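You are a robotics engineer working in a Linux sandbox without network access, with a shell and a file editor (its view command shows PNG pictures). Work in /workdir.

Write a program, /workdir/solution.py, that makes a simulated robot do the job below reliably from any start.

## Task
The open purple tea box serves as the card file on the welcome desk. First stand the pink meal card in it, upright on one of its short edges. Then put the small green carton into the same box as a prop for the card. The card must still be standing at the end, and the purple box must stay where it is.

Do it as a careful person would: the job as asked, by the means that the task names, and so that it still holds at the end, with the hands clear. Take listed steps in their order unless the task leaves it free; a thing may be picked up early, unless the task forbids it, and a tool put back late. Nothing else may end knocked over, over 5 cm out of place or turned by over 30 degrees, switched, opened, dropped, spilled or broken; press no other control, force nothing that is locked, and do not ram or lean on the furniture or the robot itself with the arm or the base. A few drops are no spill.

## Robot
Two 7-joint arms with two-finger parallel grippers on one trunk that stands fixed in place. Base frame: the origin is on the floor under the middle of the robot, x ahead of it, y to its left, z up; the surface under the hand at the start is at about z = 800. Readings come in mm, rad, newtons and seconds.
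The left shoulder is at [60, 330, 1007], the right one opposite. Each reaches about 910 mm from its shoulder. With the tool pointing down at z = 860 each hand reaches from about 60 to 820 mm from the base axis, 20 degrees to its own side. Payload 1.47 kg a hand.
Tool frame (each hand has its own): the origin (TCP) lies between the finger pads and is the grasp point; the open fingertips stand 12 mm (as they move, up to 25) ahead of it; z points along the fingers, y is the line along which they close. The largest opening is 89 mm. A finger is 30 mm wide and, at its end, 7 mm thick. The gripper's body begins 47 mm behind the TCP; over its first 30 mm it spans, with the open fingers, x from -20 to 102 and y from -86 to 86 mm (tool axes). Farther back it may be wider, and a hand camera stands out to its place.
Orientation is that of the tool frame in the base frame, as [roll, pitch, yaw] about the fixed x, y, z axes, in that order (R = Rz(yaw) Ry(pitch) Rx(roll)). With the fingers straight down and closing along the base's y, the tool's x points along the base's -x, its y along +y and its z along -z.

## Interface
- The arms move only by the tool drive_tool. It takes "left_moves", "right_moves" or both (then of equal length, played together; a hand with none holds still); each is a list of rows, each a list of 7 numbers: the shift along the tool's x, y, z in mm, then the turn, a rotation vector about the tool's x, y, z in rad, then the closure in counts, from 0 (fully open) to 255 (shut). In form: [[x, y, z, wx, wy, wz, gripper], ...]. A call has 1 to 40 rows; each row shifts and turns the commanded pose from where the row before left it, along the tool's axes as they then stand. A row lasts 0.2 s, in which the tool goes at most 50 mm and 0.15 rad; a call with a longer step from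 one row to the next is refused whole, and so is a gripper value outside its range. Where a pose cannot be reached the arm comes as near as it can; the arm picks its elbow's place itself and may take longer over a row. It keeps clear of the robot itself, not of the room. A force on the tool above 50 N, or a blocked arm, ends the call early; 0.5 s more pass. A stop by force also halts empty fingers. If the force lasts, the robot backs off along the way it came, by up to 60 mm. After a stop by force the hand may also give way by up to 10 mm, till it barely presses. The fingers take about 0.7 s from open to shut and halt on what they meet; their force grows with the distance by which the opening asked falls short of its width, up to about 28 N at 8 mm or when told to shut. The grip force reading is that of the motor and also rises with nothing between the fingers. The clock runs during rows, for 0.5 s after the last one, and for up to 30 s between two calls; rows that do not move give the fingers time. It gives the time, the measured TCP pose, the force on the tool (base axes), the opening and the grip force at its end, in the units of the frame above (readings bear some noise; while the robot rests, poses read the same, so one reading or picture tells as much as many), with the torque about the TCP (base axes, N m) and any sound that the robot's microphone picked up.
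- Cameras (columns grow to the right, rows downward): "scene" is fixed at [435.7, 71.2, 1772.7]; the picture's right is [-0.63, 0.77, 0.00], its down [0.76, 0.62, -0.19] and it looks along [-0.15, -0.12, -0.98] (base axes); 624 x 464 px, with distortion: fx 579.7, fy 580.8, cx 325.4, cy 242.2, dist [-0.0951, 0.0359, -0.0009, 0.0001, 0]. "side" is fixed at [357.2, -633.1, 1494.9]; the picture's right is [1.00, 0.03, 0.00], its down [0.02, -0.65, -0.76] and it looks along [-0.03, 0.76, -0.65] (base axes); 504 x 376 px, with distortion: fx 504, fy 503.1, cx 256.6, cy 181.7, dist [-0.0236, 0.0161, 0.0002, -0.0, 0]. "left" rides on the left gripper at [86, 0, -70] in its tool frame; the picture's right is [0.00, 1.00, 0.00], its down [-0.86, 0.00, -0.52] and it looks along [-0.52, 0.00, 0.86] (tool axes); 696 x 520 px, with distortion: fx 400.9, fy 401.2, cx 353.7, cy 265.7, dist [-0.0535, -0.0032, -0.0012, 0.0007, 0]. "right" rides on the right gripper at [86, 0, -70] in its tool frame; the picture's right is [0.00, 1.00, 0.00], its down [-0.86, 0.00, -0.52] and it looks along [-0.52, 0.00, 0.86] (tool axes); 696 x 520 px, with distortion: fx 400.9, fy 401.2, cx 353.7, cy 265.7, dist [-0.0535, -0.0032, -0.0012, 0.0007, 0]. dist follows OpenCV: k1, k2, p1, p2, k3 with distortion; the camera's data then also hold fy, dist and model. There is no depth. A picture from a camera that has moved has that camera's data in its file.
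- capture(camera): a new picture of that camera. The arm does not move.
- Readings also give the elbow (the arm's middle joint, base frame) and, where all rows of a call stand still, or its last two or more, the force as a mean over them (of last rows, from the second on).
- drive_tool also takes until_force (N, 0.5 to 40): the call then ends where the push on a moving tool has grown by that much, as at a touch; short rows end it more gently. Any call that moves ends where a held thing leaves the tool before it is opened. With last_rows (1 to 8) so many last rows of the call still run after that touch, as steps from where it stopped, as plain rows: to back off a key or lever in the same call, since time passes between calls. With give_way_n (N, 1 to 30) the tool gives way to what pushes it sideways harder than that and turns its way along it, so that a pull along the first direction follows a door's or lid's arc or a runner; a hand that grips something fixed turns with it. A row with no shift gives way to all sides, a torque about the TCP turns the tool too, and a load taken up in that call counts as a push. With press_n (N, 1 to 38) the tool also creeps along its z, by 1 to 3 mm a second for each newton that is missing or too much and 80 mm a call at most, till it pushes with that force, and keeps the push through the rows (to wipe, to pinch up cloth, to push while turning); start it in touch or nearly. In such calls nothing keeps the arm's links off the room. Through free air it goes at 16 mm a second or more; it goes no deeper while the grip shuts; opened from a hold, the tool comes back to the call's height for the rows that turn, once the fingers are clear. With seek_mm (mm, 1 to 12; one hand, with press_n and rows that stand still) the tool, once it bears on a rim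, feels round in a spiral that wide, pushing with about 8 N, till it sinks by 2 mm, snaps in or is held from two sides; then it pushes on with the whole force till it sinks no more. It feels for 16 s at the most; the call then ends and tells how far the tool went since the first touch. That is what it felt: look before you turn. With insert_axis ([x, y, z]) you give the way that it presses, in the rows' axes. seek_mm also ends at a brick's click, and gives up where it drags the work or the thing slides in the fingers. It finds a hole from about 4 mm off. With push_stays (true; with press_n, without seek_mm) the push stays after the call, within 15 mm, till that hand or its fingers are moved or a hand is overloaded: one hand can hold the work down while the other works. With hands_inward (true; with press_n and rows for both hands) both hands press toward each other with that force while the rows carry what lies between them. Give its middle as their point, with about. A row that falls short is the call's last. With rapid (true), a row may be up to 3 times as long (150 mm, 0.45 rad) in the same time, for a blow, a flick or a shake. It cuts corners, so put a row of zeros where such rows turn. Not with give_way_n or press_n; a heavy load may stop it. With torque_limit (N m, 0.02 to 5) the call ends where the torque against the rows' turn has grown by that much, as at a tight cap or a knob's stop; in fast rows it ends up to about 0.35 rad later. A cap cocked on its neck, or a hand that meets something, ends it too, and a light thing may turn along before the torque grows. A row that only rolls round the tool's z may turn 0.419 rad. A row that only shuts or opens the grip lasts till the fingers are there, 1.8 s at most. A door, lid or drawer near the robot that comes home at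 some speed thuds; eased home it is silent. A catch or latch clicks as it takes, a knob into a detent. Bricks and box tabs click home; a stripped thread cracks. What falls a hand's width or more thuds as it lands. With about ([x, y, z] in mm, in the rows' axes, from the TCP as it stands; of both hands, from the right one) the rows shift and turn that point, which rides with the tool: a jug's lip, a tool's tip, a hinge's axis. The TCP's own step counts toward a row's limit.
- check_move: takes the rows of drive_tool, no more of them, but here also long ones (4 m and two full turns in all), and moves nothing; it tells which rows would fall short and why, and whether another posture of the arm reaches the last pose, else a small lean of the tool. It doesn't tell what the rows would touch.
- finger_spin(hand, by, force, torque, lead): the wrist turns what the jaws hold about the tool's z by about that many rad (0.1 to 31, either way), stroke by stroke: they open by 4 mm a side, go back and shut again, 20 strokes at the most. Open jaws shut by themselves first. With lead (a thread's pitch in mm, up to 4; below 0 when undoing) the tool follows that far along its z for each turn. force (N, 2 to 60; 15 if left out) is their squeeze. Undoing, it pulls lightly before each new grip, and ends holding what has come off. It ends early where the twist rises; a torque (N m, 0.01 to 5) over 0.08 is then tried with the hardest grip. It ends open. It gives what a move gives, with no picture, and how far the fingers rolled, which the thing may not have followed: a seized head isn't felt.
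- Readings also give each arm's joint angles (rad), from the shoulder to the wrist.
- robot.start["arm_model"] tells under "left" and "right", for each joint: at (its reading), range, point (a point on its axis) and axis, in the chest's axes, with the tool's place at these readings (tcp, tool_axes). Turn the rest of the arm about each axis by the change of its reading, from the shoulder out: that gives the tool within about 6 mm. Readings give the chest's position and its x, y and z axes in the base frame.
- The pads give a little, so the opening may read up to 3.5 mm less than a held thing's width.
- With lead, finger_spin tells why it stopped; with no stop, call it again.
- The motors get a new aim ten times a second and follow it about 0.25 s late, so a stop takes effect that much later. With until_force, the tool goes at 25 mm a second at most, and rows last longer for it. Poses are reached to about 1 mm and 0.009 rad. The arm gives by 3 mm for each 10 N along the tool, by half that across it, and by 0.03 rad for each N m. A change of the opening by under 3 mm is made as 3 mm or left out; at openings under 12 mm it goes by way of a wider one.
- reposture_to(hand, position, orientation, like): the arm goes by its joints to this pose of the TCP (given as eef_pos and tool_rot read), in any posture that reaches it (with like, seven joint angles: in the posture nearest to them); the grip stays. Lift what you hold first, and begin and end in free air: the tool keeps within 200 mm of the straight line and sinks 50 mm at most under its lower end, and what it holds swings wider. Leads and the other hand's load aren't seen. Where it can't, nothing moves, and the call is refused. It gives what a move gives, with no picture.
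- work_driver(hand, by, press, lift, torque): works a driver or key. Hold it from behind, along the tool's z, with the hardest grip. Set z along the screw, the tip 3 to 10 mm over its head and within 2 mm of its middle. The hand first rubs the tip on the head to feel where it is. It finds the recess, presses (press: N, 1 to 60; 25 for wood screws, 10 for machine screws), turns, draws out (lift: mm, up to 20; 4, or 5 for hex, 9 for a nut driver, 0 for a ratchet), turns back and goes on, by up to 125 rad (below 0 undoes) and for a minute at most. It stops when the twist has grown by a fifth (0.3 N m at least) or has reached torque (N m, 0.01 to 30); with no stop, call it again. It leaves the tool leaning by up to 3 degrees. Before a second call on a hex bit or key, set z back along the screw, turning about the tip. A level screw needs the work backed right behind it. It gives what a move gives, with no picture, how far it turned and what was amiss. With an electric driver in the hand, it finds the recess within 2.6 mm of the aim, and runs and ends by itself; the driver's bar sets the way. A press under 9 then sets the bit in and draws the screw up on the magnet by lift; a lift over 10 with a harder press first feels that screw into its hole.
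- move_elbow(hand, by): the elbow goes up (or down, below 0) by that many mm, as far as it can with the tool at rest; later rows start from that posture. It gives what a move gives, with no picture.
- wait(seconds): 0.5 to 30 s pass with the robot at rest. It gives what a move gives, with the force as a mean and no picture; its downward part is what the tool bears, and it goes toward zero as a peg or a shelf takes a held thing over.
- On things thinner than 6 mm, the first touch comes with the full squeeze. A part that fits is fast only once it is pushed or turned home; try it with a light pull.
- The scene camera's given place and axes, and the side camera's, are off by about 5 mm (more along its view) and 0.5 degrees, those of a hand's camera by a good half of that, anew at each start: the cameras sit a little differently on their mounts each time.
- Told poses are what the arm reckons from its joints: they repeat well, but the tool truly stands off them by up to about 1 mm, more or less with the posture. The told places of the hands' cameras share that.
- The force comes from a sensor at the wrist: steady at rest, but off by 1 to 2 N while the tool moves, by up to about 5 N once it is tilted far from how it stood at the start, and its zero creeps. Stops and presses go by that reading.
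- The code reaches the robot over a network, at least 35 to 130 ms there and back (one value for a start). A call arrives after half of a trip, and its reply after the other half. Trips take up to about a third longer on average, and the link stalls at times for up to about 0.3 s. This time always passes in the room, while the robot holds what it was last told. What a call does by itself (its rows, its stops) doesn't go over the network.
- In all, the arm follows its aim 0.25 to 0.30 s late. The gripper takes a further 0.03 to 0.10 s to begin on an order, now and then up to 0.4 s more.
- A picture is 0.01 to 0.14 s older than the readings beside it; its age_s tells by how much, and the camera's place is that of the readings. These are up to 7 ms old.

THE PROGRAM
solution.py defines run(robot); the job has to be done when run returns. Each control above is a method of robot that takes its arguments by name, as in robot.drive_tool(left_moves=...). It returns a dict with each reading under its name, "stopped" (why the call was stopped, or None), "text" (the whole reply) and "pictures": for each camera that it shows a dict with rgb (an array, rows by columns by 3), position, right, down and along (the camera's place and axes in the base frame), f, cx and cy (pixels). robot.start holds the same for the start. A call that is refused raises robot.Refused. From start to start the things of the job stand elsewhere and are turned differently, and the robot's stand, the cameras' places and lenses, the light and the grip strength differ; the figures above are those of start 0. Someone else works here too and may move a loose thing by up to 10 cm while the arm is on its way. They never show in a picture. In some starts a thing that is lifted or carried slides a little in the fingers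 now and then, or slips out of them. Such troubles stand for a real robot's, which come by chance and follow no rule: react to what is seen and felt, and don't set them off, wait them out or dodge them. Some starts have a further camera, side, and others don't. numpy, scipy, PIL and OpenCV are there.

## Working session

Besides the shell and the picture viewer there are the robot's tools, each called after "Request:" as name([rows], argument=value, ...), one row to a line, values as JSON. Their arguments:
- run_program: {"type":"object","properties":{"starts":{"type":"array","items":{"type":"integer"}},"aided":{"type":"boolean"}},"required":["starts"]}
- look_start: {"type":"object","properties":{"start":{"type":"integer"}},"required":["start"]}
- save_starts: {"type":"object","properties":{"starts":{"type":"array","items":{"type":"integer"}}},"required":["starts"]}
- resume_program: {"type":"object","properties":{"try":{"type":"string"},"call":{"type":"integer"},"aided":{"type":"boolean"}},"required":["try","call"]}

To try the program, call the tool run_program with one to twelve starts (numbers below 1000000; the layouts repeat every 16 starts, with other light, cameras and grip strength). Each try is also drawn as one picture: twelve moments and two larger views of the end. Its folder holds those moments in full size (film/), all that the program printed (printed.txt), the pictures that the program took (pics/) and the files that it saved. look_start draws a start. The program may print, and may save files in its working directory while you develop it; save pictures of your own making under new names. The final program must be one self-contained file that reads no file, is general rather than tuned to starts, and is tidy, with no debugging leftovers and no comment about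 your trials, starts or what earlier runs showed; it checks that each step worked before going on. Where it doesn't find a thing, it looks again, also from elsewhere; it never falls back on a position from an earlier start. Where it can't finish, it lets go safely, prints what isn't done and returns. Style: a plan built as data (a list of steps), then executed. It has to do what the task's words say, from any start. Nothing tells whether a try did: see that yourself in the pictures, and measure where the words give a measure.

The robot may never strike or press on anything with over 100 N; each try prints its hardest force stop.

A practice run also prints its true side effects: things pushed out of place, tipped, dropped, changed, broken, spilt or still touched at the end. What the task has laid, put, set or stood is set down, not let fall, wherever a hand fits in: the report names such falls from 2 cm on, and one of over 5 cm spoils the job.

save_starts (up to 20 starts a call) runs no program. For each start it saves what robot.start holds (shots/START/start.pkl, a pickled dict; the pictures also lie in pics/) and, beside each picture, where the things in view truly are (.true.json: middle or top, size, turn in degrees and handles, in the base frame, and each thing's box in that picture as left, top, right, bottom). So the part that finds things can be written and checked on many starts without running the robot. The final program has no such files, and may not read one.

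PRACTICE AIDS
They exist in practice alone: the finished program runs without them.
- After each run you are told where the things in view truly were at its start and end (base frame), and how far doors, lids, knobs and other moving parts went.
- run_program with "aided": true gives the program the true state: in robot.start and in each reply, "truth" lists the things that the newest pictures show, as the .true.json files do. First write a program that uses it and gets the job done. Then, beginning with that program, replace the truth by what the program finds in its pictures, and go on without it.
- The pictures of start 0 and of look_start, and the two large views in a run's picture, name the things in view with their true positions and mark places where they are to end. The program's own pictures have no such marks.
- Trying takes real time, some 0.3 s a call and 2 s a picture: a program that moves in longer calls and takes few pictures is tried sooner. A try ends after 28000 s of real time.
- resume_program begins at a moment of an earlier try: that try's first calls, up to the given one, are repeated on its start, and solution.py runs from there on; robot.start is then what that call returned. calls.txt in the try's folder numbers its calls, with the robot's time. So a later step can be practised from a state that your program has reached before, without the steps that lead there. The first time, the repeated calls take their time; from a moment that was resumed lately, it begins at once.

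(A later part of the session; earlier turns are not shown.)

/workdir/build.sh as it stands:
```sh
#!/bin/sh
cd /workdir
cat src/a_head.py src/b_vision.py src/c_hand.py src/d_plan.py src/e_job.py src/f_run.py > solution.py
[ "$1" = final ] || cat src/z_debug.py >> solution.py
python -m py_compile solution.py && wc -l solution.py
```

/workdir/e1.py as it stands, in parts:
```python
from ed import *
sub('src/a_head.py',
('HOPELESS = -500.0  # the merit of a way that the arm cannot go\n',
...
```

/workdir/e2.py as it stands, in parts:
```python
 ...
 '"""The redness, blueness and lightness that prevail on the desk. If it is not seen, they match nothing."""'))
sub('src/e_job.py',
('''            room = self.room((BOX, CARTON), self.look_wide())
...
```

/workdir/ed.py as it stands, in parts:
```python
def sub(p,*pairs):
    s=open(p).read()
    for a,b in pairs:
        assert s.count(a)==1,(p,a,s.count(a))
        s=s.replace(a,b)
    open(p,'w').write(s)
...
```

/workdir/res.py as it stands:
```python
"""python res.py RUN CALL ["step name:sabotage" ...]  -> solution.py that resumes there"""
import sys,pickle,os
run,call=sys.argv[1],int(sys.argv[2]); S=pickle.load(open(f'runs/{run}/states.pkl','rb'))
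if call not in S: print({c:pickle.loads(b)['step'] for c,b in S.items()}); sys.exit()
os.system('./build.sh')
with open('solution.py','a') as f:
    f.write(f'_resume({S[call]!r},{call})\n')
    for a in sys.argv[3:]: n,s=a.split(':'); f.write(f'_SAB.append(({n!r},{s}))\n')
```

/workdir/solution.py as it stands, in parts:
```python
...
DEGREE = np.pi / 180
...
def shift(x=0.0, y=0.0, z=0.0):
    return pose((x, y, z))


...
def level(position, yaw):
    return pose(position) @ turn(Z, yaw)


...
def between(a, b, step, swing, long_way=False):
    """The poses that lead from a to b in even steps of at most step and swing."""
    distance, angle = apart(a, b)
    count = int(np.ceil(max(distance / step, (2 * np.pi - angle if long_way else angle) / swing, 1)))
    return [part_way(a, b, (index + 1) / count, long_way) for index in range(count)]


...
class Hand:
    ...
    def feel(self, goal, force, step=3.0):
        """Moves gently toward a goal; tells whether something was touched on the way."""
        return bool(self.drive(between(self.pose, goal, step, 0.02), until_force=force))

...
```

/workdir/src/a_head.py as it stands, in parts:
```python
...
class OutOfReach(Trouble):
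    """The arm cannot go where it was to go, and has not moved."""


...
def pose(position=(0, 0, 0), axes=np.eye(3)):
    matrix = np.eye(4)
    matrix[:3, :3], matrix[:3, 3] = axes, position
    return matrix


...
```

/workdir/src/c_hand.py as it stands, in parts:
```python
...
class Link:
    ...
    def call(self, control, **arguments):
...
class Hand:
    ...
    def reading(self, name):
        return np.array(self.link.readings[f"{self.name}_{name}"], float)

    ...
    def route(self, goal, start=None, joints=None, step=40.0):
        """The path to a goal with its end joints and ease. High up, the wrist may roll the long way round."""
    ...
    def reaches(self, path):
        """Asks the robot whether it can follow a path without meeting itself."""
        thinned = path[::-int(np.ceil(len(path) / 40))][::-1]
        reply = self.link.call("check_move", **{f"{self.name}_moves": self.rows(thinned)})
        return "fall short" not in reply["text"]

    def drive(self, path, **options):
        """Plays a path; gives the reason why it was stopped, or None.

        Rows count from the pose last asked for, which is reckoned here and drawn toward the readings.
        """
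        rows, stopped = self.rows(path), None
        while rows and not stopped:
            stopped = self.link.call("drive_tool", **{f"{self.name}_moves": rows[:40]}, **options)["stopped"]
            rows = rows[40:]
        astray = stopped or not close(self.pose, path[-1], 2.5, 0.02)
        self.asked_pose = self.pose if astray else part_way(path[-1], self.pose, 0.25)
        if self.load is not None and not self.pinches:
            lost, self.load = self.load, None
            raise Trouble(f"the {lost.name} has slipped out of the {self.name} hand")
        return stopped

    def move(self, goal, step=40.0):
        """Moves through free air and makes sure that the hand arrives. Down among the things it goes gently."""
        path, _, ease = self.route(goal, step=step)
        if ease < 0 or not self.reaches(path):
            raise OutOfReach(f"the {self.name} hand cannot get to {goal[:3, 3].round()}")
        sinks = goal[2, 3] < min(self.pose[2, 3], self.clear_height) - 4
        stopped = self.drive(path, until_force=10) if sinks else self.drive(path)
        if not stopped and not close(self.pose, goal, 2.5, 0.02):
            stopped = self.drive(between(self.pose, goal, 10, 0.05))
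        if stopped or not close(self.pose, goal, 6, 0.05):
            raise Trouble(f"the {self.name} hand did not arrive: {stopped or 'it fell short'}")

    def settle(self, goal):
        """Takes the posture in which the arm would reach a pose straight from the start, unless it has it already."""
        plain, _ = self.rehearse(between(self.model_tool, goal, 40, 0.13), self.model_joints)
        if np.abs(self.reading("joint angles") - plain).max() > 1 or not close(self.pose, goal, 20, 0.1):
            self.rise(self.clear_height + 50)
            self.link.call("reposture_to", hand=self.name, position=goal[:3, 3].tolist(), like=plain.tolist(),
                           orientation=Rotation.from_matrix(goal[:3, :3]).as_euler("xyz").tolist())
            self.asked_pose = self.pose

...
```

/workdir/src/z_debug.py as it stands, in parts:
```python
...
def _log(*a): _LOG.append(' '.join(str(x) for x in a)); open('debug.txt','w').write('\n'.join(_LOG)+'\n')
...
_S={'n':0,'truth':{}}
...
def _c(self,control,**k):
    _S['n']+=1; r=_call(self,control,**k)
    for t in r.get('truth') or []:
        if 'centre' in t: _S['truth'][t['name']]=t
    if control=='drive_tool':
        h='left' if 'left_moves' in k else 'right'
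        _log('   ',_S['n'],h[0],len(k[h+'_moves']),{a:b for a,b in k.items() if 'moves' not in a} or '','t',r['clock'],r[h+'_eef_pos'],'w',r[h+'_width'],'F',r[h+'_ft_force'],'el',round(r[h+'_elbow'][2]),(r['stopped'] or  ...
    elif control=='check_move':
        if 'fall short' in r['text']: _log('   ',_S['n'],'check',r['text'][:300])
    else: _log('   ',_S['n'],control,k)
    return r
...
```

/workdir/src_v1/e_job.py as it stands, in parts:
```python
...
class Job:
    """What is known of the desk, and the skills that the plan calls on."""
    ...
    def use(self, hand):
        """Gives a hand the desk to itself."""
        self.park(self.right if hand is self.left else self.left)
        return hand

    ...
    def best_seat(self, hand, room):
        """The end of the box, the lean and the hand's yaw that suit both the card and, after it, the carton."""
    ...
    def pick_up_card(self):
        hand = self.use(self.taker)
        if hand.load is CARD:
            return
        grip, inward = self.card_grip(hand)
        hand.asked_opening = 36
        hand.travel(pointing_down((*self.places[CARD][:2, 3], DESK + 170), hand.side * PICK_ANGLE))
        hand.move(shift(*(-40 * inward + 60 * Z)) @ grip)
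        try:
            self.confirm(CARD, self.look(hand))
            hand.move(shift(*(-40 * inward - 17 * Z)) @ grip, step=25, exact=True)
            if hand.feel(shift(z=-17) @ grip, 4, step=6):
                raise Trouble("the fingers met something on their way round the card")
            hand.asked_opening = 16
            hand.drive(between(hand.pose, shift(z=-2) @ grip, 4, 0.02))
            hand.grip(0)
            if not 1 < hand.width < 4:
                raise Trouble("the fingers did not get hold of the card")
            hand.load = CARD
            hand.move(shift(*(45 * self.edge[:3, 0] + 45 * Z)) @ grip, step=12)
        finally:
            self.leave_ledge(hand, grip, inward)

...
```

```bash
cd /workdir && cp -r src src_v4 && python - <<'E'
from ed import sub
sub('src/c_hand.py',
('''        path, _, ease = self.route(goal, step=step)
        if ease < 0 or not self.reaches(path):
            raise OutOfReach(f"the {self.name} hand cannot get to {goal[:3, 3].round()}")
        sinks =''','''        path = self.sure_path(goal, step)
        sinks ='''),
('''    def drive(self, path, **options):''','''    def lift_elbow(self):
        """The elbow sinks as the arm goes to and fro, and the arm reaches less for it."""
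        self.link.call("move_elbow", hand=self.name, by=150)

    def sure_path(self, goal, step):
        """A path to a goal that the arm can follow, if need be once its elbow is up."""
        for lift in (False, True):
            if lift:
                self.lift_elbow()
            path, _, ease = self.route(goal, step=step)
            if ease >= 0 and self.reaches(path):
                return path
        raise OutOfReach(f"the {self.name} hand cannot get to {goal[:3, 3].round()}")

    def drive(self, path, **options):'''),
('''plain).max() > 1 or''','''plain).max() > 0.3 or'''))
sub('src/e_job.py',
('''        hand = self.use(self.taker)
        merit, end, lean, yaw = self.best_seat(hand)
''','''        hand = self.use(self.taker)
        hand.lift_elbow()
        merit, end, lean, yaw = self.best_seat(hand)
'''))
sub('src/a_head.py',('The arm cannot go where it was to go, and has not moved.','The arm cannot go where it was to go, and its hand has not moved.'))
sub('src/z_debug.py',("'el',round(r[h+'_elbow'][2]),","'el',round(r[h+'_elbow'][2]),np.round(r[h+'_joint angles'],1).tolist(),"),
("    else: _log('   ',_S['n'],control,k)","    elif 'hand' in k: _log('   ',_S['n'],control,k['hand'],r[k['hand']+'_eef_pos'],'el',round(r[k['hand']+'_elbow'][2]),np.round(r[k['hand']+'_joint angles'],1).tolist(),r['stopped'])\n    else: _log('   ',_S['n'],control,k)"),
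("    if control=='drive_tool':\n","    if 'passed its limit' in (r.get('stopped') or ''): _log('FULL',r['text'].replace('\\n',' | '))\n    if control=='drive_tool':\n"))
E
python res.py 046_start76 221 && cat >> solution.py <<'E'
def run(robot):
    np.set_printoptions(precision=2)
    j=Job(robot)
    for h in j.hands:
        for by in (150,150,300,50):
            try:
                r=j.link.call('move_elbow',hand=h.name,by=by); print(h.name,by,r['clock'],r['stopped'],h.reading('joint angles'),h.reading('elbow'),h.pose[:3,3], r['text'][-200:].replace('\n','|'))
            except Trouble as e: print(h.name,by,e)
E
grep -h "passed its limit" runs/04[2-6]*/debug.txt | cut -c1-260
```

```text
1707 solution.py
    88 l 7 {'until_force': 3} t 96.1 [380.7, 171.2, 814.4] w 88.8 F [-1.3, -0.3, 2.0] el 1303 stopped in row 6 (left hand): the force on the tool passed its limit at 50 N (the readings are from after the stop)
    130 l 18 {'press_n': 8} t 148.6 [339.9, 181.6, 827.6] w 24.8 F [0.3, -0.1, -0.9] el 1304 stopped in row 7 (left hand): the force on the tool passed its limit at 50 N (the readings are from after the stop)
    262 l 11 {'press_n': 6} t 355.5 [380.0, 119.7, 814.8] w 88.7 F [-0.1, -0.2, 1.4] el 1300 stopped in row 6 (left hand): the force on the tool passed its limit at 50 N (the readings are from after the stop)
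    377 l 11 {'press_n': 6} t 534.1 [381.3, 118.5, 814.5] w 88.7 F [-0.3, -1.2, 1.8] el 1300 stopped in row 3 (left hand): the force on the tool passed its limit at 50 N (the readings are from after the stop)
    92 l 9 {'press_n': 6} t 96.9 [376.4, 57.3, 815.2] w 88.8 F [0.2, 0.5, 0.8] el 1294 stopped in row 6 (left hand): the force on the tool passed its limit at 50 N (the readings are from after the stop)
```

Request:
resume_program(try="046_start76", call=221)

```text
start 76: the program ran to its end; ended at 288 s after 10 calls; force stops 0; side effects: none; picture: runs/053_start76/film.png
truly, at the start (base frame, mm): meal card middle [455.0, 135.0, 801.0], turned -64.0 degrees; stock cube box middle [519.0, -241.0, 836.0], turned 141.0 degrees; tea box middle [567.0, -85.0, 839.0], turned -104.0 degrees; ticket tray middle [400.0, -413.0, 810.0], turned -90.0 degrees; rubber stamp middle [580.0, 147.0, 839.0], turned -90.0 degrees; coin middle [420.0, 350.0, 805.0], turned 90.0 degrees
truly, at the end (base frame, mm): meal card middle [474.0, 252.0, 801.0], turned 43.0 degrees; stock cube box middle [519.0, -241.0, 836.0], turned 141.0 degrees; tea box middle [567.0, -85.0, 839.0], turned -104.0 degrees; rubber stamp middle [580.0, 147.0, 839.0], turned -90.0 degrees; coin middle [420.0, 350.0, 805.0], turned 90.0 degrees; coin dish middle [420.0, 400.0, 804.0], turned -90.0 degrees; ticket tray middle [400.0, -413.0, 810.0], turned -90.0 degrees; sanitiser pump middle [764.0, 40.0, 964.0], slid to -0.0 (shut 0.0, open 13.0); top welcome desk drawer middle [512.0, 200.0, 625.0], slid to 0.0 (shut 0.0, open 468.0); sanitiser bottle middle [780.0, 40.0, 869.0], turned -90.0 degrees; ticket roll middle [760.0, 340.0, 829.0], turned 90.0 degrees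; meal ticket printer print button middle [678.0, -405.0, 888.0], slid to -0.0 (shut 0.0, open 4.0)
truly, parts that move: sanitiser pump slides from 0 (shut) to 13 (open) mm: -0 at the start, -0 to -0 on the way, -0 at the end; top welcome desk drawer slides from 0 (shut) to 468 (open) mm: 0 at the start, 0 to 0 on the way, 0 at the end; meal ticket printer print button slides from 0 (shut) to 4 (open) mm: -0 at the start, -0 to -0 on the way, -0 at the end
left 150 280.4 None [ 1.79 -0.2  -0.89  2.28 -1.    1.5  -2.13] [ 105.   344.8 1300.8] [435.2 177.7 990.8] int angles: [1.257, -1.332, -0.604, 2.061, -0.761, 2.206, -1.684]|right_elbow: [3.0, -600.0, 1118.0]|chest position: [0.1, -0.0, 1007.0]|chest axes: [[1.0, 0.0, 0.0], [0.0, 1.0, 0.0], [0.0, 0.0, 1.0]]
left 150 281.3 None [ 1.79 -0.2  -0.89  2.28 -1.    1.5  -2.13] [ 105.   344.8 1300.8] [435.2 177.7 990.9] int angles: [1.257, -1.333, -0.604, 2.061, -0.761, 2.206, -1.684]|right_elbow: [3.0, -600.0, 1118.0]|chest position: [0.1, -0.0, 1007.0]|chest axes: [[1.0, 0.0, 0.0], [0.0, 1.0, 0.0], [0.0, 0.0, 1.0]]
left 300 282.1 None [ 1.79 -0.2  -0.89  2.28 -1.    1.5  -2.13] [ 105.   344.8 1300.8] [435.2 177.7 990.9] int angles: [1.257, -1.332, -0.604, 2.061, -0.761, 2.206, -1.684]|right_elbow: [3.0, -600.0, 1118.0]|chest position: [0.1, -0.0, 1007.0]|chest axes: [[1.0, 0.0, 0.0], [0.0, 1.0, 0.0], [0.0, 0.0, 1.0]]
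left 50 283.1 None [ 1.79 -0.2  -0.89  2.28 -1.    1.5  -2.13] [ 105.   344.8 1300.8] [435.2 177.7 990.9] int angles: [1.257, -1.332, -0.604, 2.061, -0.761, 2.206, -1.684]|right_elbow: [3.0, -600.0, 1118.0]|chest position: [0.1, -0.0, 1007.0]|chest axes: [[1.0, 0.0, 0.0], [0.0, 1.0, 0.0], [0.0, 0.0, 1.0]]
right 150 285.0 None [-0.06 -0.7  -0.29  2.17 -0.19  1.65 -2.56] [ -90.9 -336.1 1262.9] [ 299.5 -469.4 1120.4] -0.056, -0.7, -0.288, 2.169, -0.187, 1.648, -2.56]|right_elbow: [-90.9, -336.1, 1262.9]|chest position: [0.1, 0.1, 1007.0]|chest axes: [[1.0, 0.0001, 0.0], [-0.0001, 1.0, -0.0001], [0.0, 0.0001, 1.0]]
right 150 286.1 None [-0.32 -0.67 -0.13  2.17 -0.08  1.63 -2.69] [ -75.1 -293.1 1270. ] [ 299.3 -469.7 1120.4] ight_elbow: [-75.1, -293.1, 1270.0]|right hand out of reach, approached as far as the arm can: row 1|chest position: [0.1, -0.0, 1007.0]|chest axes: [[1.0, 0.0, 0.0], [0.0, 1.0, 0.0], [0.0, 0.0, 1.0]]
right 300 286.9 None [-0.32 -0.67 -0.13  2.17 -0.08  1.63 -2.69] [ -76. -293. 1269.] [ 299.2 -469.7 1120.6] ight_elbow: [-76.0, -293.0, 1269.0]|right hand out of reach, approached as far as the arm can: row 1|chest position: [0.1, -0.0, 1007.0]|chest axes: [[1.0, 0.0, 0.0], [0.0, 1.0, 0.0], [0.0, 0.0, 1.0]]
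right 50 287.8 None [-0.32 -0.67 -0.13  2.17 -0.08  1.63 -2.69] [ -76. -293. 1269.] [ 299.2 -469.7 1120.6] ight_elbow: [-76.0, -293.0, 1269.0]|right hand out of reach, approached as far as the arm can: row 1|chest position: [0.1, -0.0, 1007.0]|chest axes: [[1.0, 0.0, 0.0], [0.0, 1.0, 0.0], [0.0, 0.0, 1.0]]
```

```bash
cd /workdir && grep -l "passed its limit" runs/04[2-6]*/debug.txt; grep -B8 -A3 "passed its limit" runs/046_start83/debug.txt | cut -c1-220; python res.py 046_start83 1; grep -h "press_n" runs/04[2-6]*/debug.txt | sed 's/.* el //' | awk '{print int($1/10)*10}' | sort | uniq -c
```

```text
runs/042_start37/debug.txt
runs/043_start48/debug.txt
runs/046_start76/debug.txt
runs/046_start83/debug.txt
    83 capture {'camera': 'side'}
    85 l 16  t 84.7 [376.3, 58.6, 1005.5] w 88.8 F [0.1, 0.0, -0.1] el 1303 
    87 l 3 {'until_force': 10} t 89.1 [375.7, 58.4, 912.3] w 88.8 F [0.2, 0.0, 0.1] el 1304 
    88 capture {'camera': 'left'}
      fit card [376.1  58.2 801. ] [ 0.   0.  25.3] [[240.0, 138.0, 0.0]] True
  confirm card [376.1  58.2 801. ] [ 0.   0.  25.3]  (0.0s)
    90 l 3 {'until_force': 10} t 93.5 [375.4, 58.3, 821.2] w 88.8 F [0.3, -0.1, -0.2] el 1295 
    91 l 9 {'until_force': 3} t 95.2 [376.1, 57.6, 815.0] w 88.8 F [0.3, 0.5, 0.6] el 1294 stopped in row 6 (left hand): TOUCH
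    92 l 9 {'press_n': 6} t 96.9 [376.4, 57.3, 815.2] w 88.8 F [0.2, 0.5, 0.8] el 1294 stopped in row 6 (left hand): the force on the tool passed its limit at 50 N (the readings are from after the stop)
    93 l 3  t 98.1 [375.4, 58.1, 845.1] w 88.8 F [0.1, 0.2, -0.2] el 1299 
  slide_card left 88.8 [375.8  58.8 814.5] [180.    0.  -64.7] way [ 0.3 21.   0. ] swing 9 cost 1.1 (80.4s)
    95 l 7  t 100.2 [374.3, 59.0, 1005.3] w 88.8 F [0.3, 0.0, 0.1] el 1303 
{0: 'clear the view', 6: 'calibrate the right camera', 26: 'find the carton', 36: 'calibrate the left camera', 56: "find the desk's edge", 61: 'find the box', 75: 'bring the card within grasp', 143: 'pick up the card', 163: 'stand the card in the box', 173: 'check the card', 181: 'pick up the carton', 205: 'put the carton in the box', 217: 'check the result', 225: 'take the hands away'}
      1 1100
      1 1120
      2 1140
      1 1180
      3 1200
      2 1210
      2 1220
      2 1230
      4 1240
      1 1250
      7 1270
     11 1280
     35 1290
     42 1300
```

```bash
cd /workdir && python res.py 046_start83 75 && sed -i 's/^\(_resume(.*\),75)$/\1,91)/' solution.py && cat >> solution.py <<'E'
def run(robot):
    np.set_printoptions(precision=2)
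    Job.clear_view=lambda s:None; Job.look_wide=lambda s:[]
    j=Job(robot); h=j.left; h.asked_opening=88.8; h.asked_pose=h.pose
    def rep(n,s): r=j.link.readings; print(n,s and s[-60:],h.pose[:3,3],h.reading('joint angles'),h.reading('ft_force'))
    rep('start',None)
    for k in range(4):
        start=h.pose; sg=(1,-1)[k%2]
        end=level(start[:3,3]+sg*1.04*np.array([.3,21,0]),sg*1.19*9*DEGREE)@pose(axes=start[:3,:3])
        s=h.drive([start]*4+between(start,end,5,.055),press_n=6); rep('press',s)
        if s: print(j.link.readings['text'])
        rep('up',h.drive(between(h.pose,shift(z=8)@h.pose,10,.1)))
        h.feel(shift(z=-17)@h.pose,3,step=2); rep('feel',j.link.readings['stopped'])
E
```

```text
1707 solution.py
```

Request:
resume_program(try="046_start83", call=91)

```text
start 83: the program ran to its end; ended at 114 s after 12 calls; force stops 0; side effects: meal card is still touched; picture: runs/054_start83/film.png
truly, at the start (base frame, mm): meal card middle [376.0, 58.0, 801.0], turned 26.0 degrees; tea box top [562.0, 28.0, 803.0], turned -94.0 degrees; stock cube box middle [494.0, -159.0, 836.0], turned 36.0 degrees; tea box middle [562.0, 28.0, 839.0], turned -94.0 degrees; rubber stamp middle [580.0, 251.0, 839.0], turned -90.0 degrees; ticket tray middle [400.0, -309.0, 810.0], turned -90.0 degrees; coin middle [420.0, 450.0, 805.0], turned 90.0 degrees; sanitiser pump middle [764.0, 140.0, 964.0], slid to -0.0 (shut 0.0, open 13.0)
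truly, at the end (base frame, mm): meal card middle [382.0, 58.0, 801.0], turned 26.0 degrees; tea box top [562.0, 28.0, 803.0], turned -94.0 degrees; stock cube box middle [494.0, -159.0, 836.0], turned 36.0 degrees; tea box middle [562.0, 28.0, 839.0], turned -94.0 degrees; rubber stamp middle [580.0, 251.0, 839.0], turned -90.0 degrees; top welcome desk drawer middle [512.0, 300.0, 625.0], slid to 0.0 (shut 0.0, open 468.0); ticket tray middle [400.0, -309.0, 810.0], turned -90.0 degrees; guest counter reset button middle [740.0, -36.0, 863.0], slid to -0.0 (shut 0.0, open 4.0); guest counter count button middle [740.0, -78.0, 863.0], slid to -0.0 (shut 0.0, open 4.0); coin middle [420.0, 450.0, 805.0], turned 90.0 degrees; sanitiser bottle middle [780.0, 140.0, 869.0], turned -90.0 degrees; sanitiser pump middle [764.0, 140.0, 964.0], slid to -0.0 (shut 0.0, open 13.0); coin middle [420.0, 500.0, 805.0], turned 90.0 degrees; coin dish middle [420.0, 500.0, 804.0], turned -90.0 degrees
truly, parts that move: sanitiser pump slides from 0 (shut) to 13 (open) mm: -0 at the start, -0 to -0 on the way, -0 at the end; guest counter reset button slides from 0 (shut) to 4 (open) mm: -0 at the start, -0 to -0 on the way, -0 at the end; guest counter count button slides from 0 (shut) to 4 (open) mm: -0 at the start, -0 to -0 on the way, -0 at the end; top welcome desk drawer slides from 0 (shut) to 468 (open) mm: 0 at the start, 0 to 0 on the way, 0 at the end; meal ticket printer print button slides from 0 (shut) to 4 (open) mm: -0 at the start, -0 to -0 on the way, -0 at the end; meal ticket printer lid turns from 0 (shut) to 100 (open) degrees: -0 at the start, -0 to -0 on the way, -0 at the end
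start None [375.9  57.8 815. ] [ 0.26  0.1   0.45  2.43 -0.07  0.62 -0.36] [0.3 0.5 0.6]
press None [377.   78.8 814.9] [ 0.25  0.06  0.42  2.48 -0.04  0.61 -0.24] [ 0.  -1.2  5.7]
up None [376.4  79.3 819.1] [ 0.25  0.04  0.42  2.48 -0.03  0.62 -0.25] [ 0.3 -0.1  0. ]
feel ose now lies on the row's line, as far along as the tool got [376.6  79.4 814.9] [ 0.25  0.05  0.42  2.48 -0.04  0.61 -0.24] [0.1 0.  0.5]
press None [377.   56.8 814.7] [ 0.27  0.1   0.44  2.43 -0.09  0.62 -0.35] [0.8 0.4 4. ]
up None [376.7  56.6 819.5] [ 0.27  0.09  0.45  2.43 -0.07  0.64 -0.36] [-0.1  0.   0. ]
feel ose now lies on the row's line, as far along as the tool got [377.2  56.4 815.2] [ 0.27  0.1   0.44  2.43 -0.08  0.62 -0.36] [0.2 0.2 0.9]
press None [378.3  77.3 814.8] [ 0.25  0.06  0.42  2.48 -0.04  0.6  -0.24] [ 0.  -2.2  5.1]
up None [377.6  78.1 819. ] [ 0.25  0.04  0.42  2.48 -0.03  0.62 -0.25] [ 0.6  0.4 -0.1]
feel ose now lies on the row's line, as far along as the tool got [377.7  78.  815. ] [ 0.25  0.06  0.42  2.48 -0.04  0.61 -0.24] [0.4 0.1 0.5]
press None [379.2  56.4 814.2] [ 0.27  0.1   0.44  2.43 -0.09  0.61 -0.35] [0.4 2.2 5.3]
up None [379.3  56.1 819.5] [ 0.27  0.09  0.44  2.42 -0.07  0.63 -0.36] [ 0.4 -0.1  0.1]
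feel ose now lies on the row's line, as far along as the tool got [379.4  56.4 815.5] [ 0.27  0.1   0.44  2.42 -0.08  0.62 -0.35] [0.4 0.3 0.9]
```

```bash
cd /workdir && ./build.sh && awk 'length>120{print FILENAME": "FNR}' src/[a-f]*.py
```

```text
1707 solution.py
```

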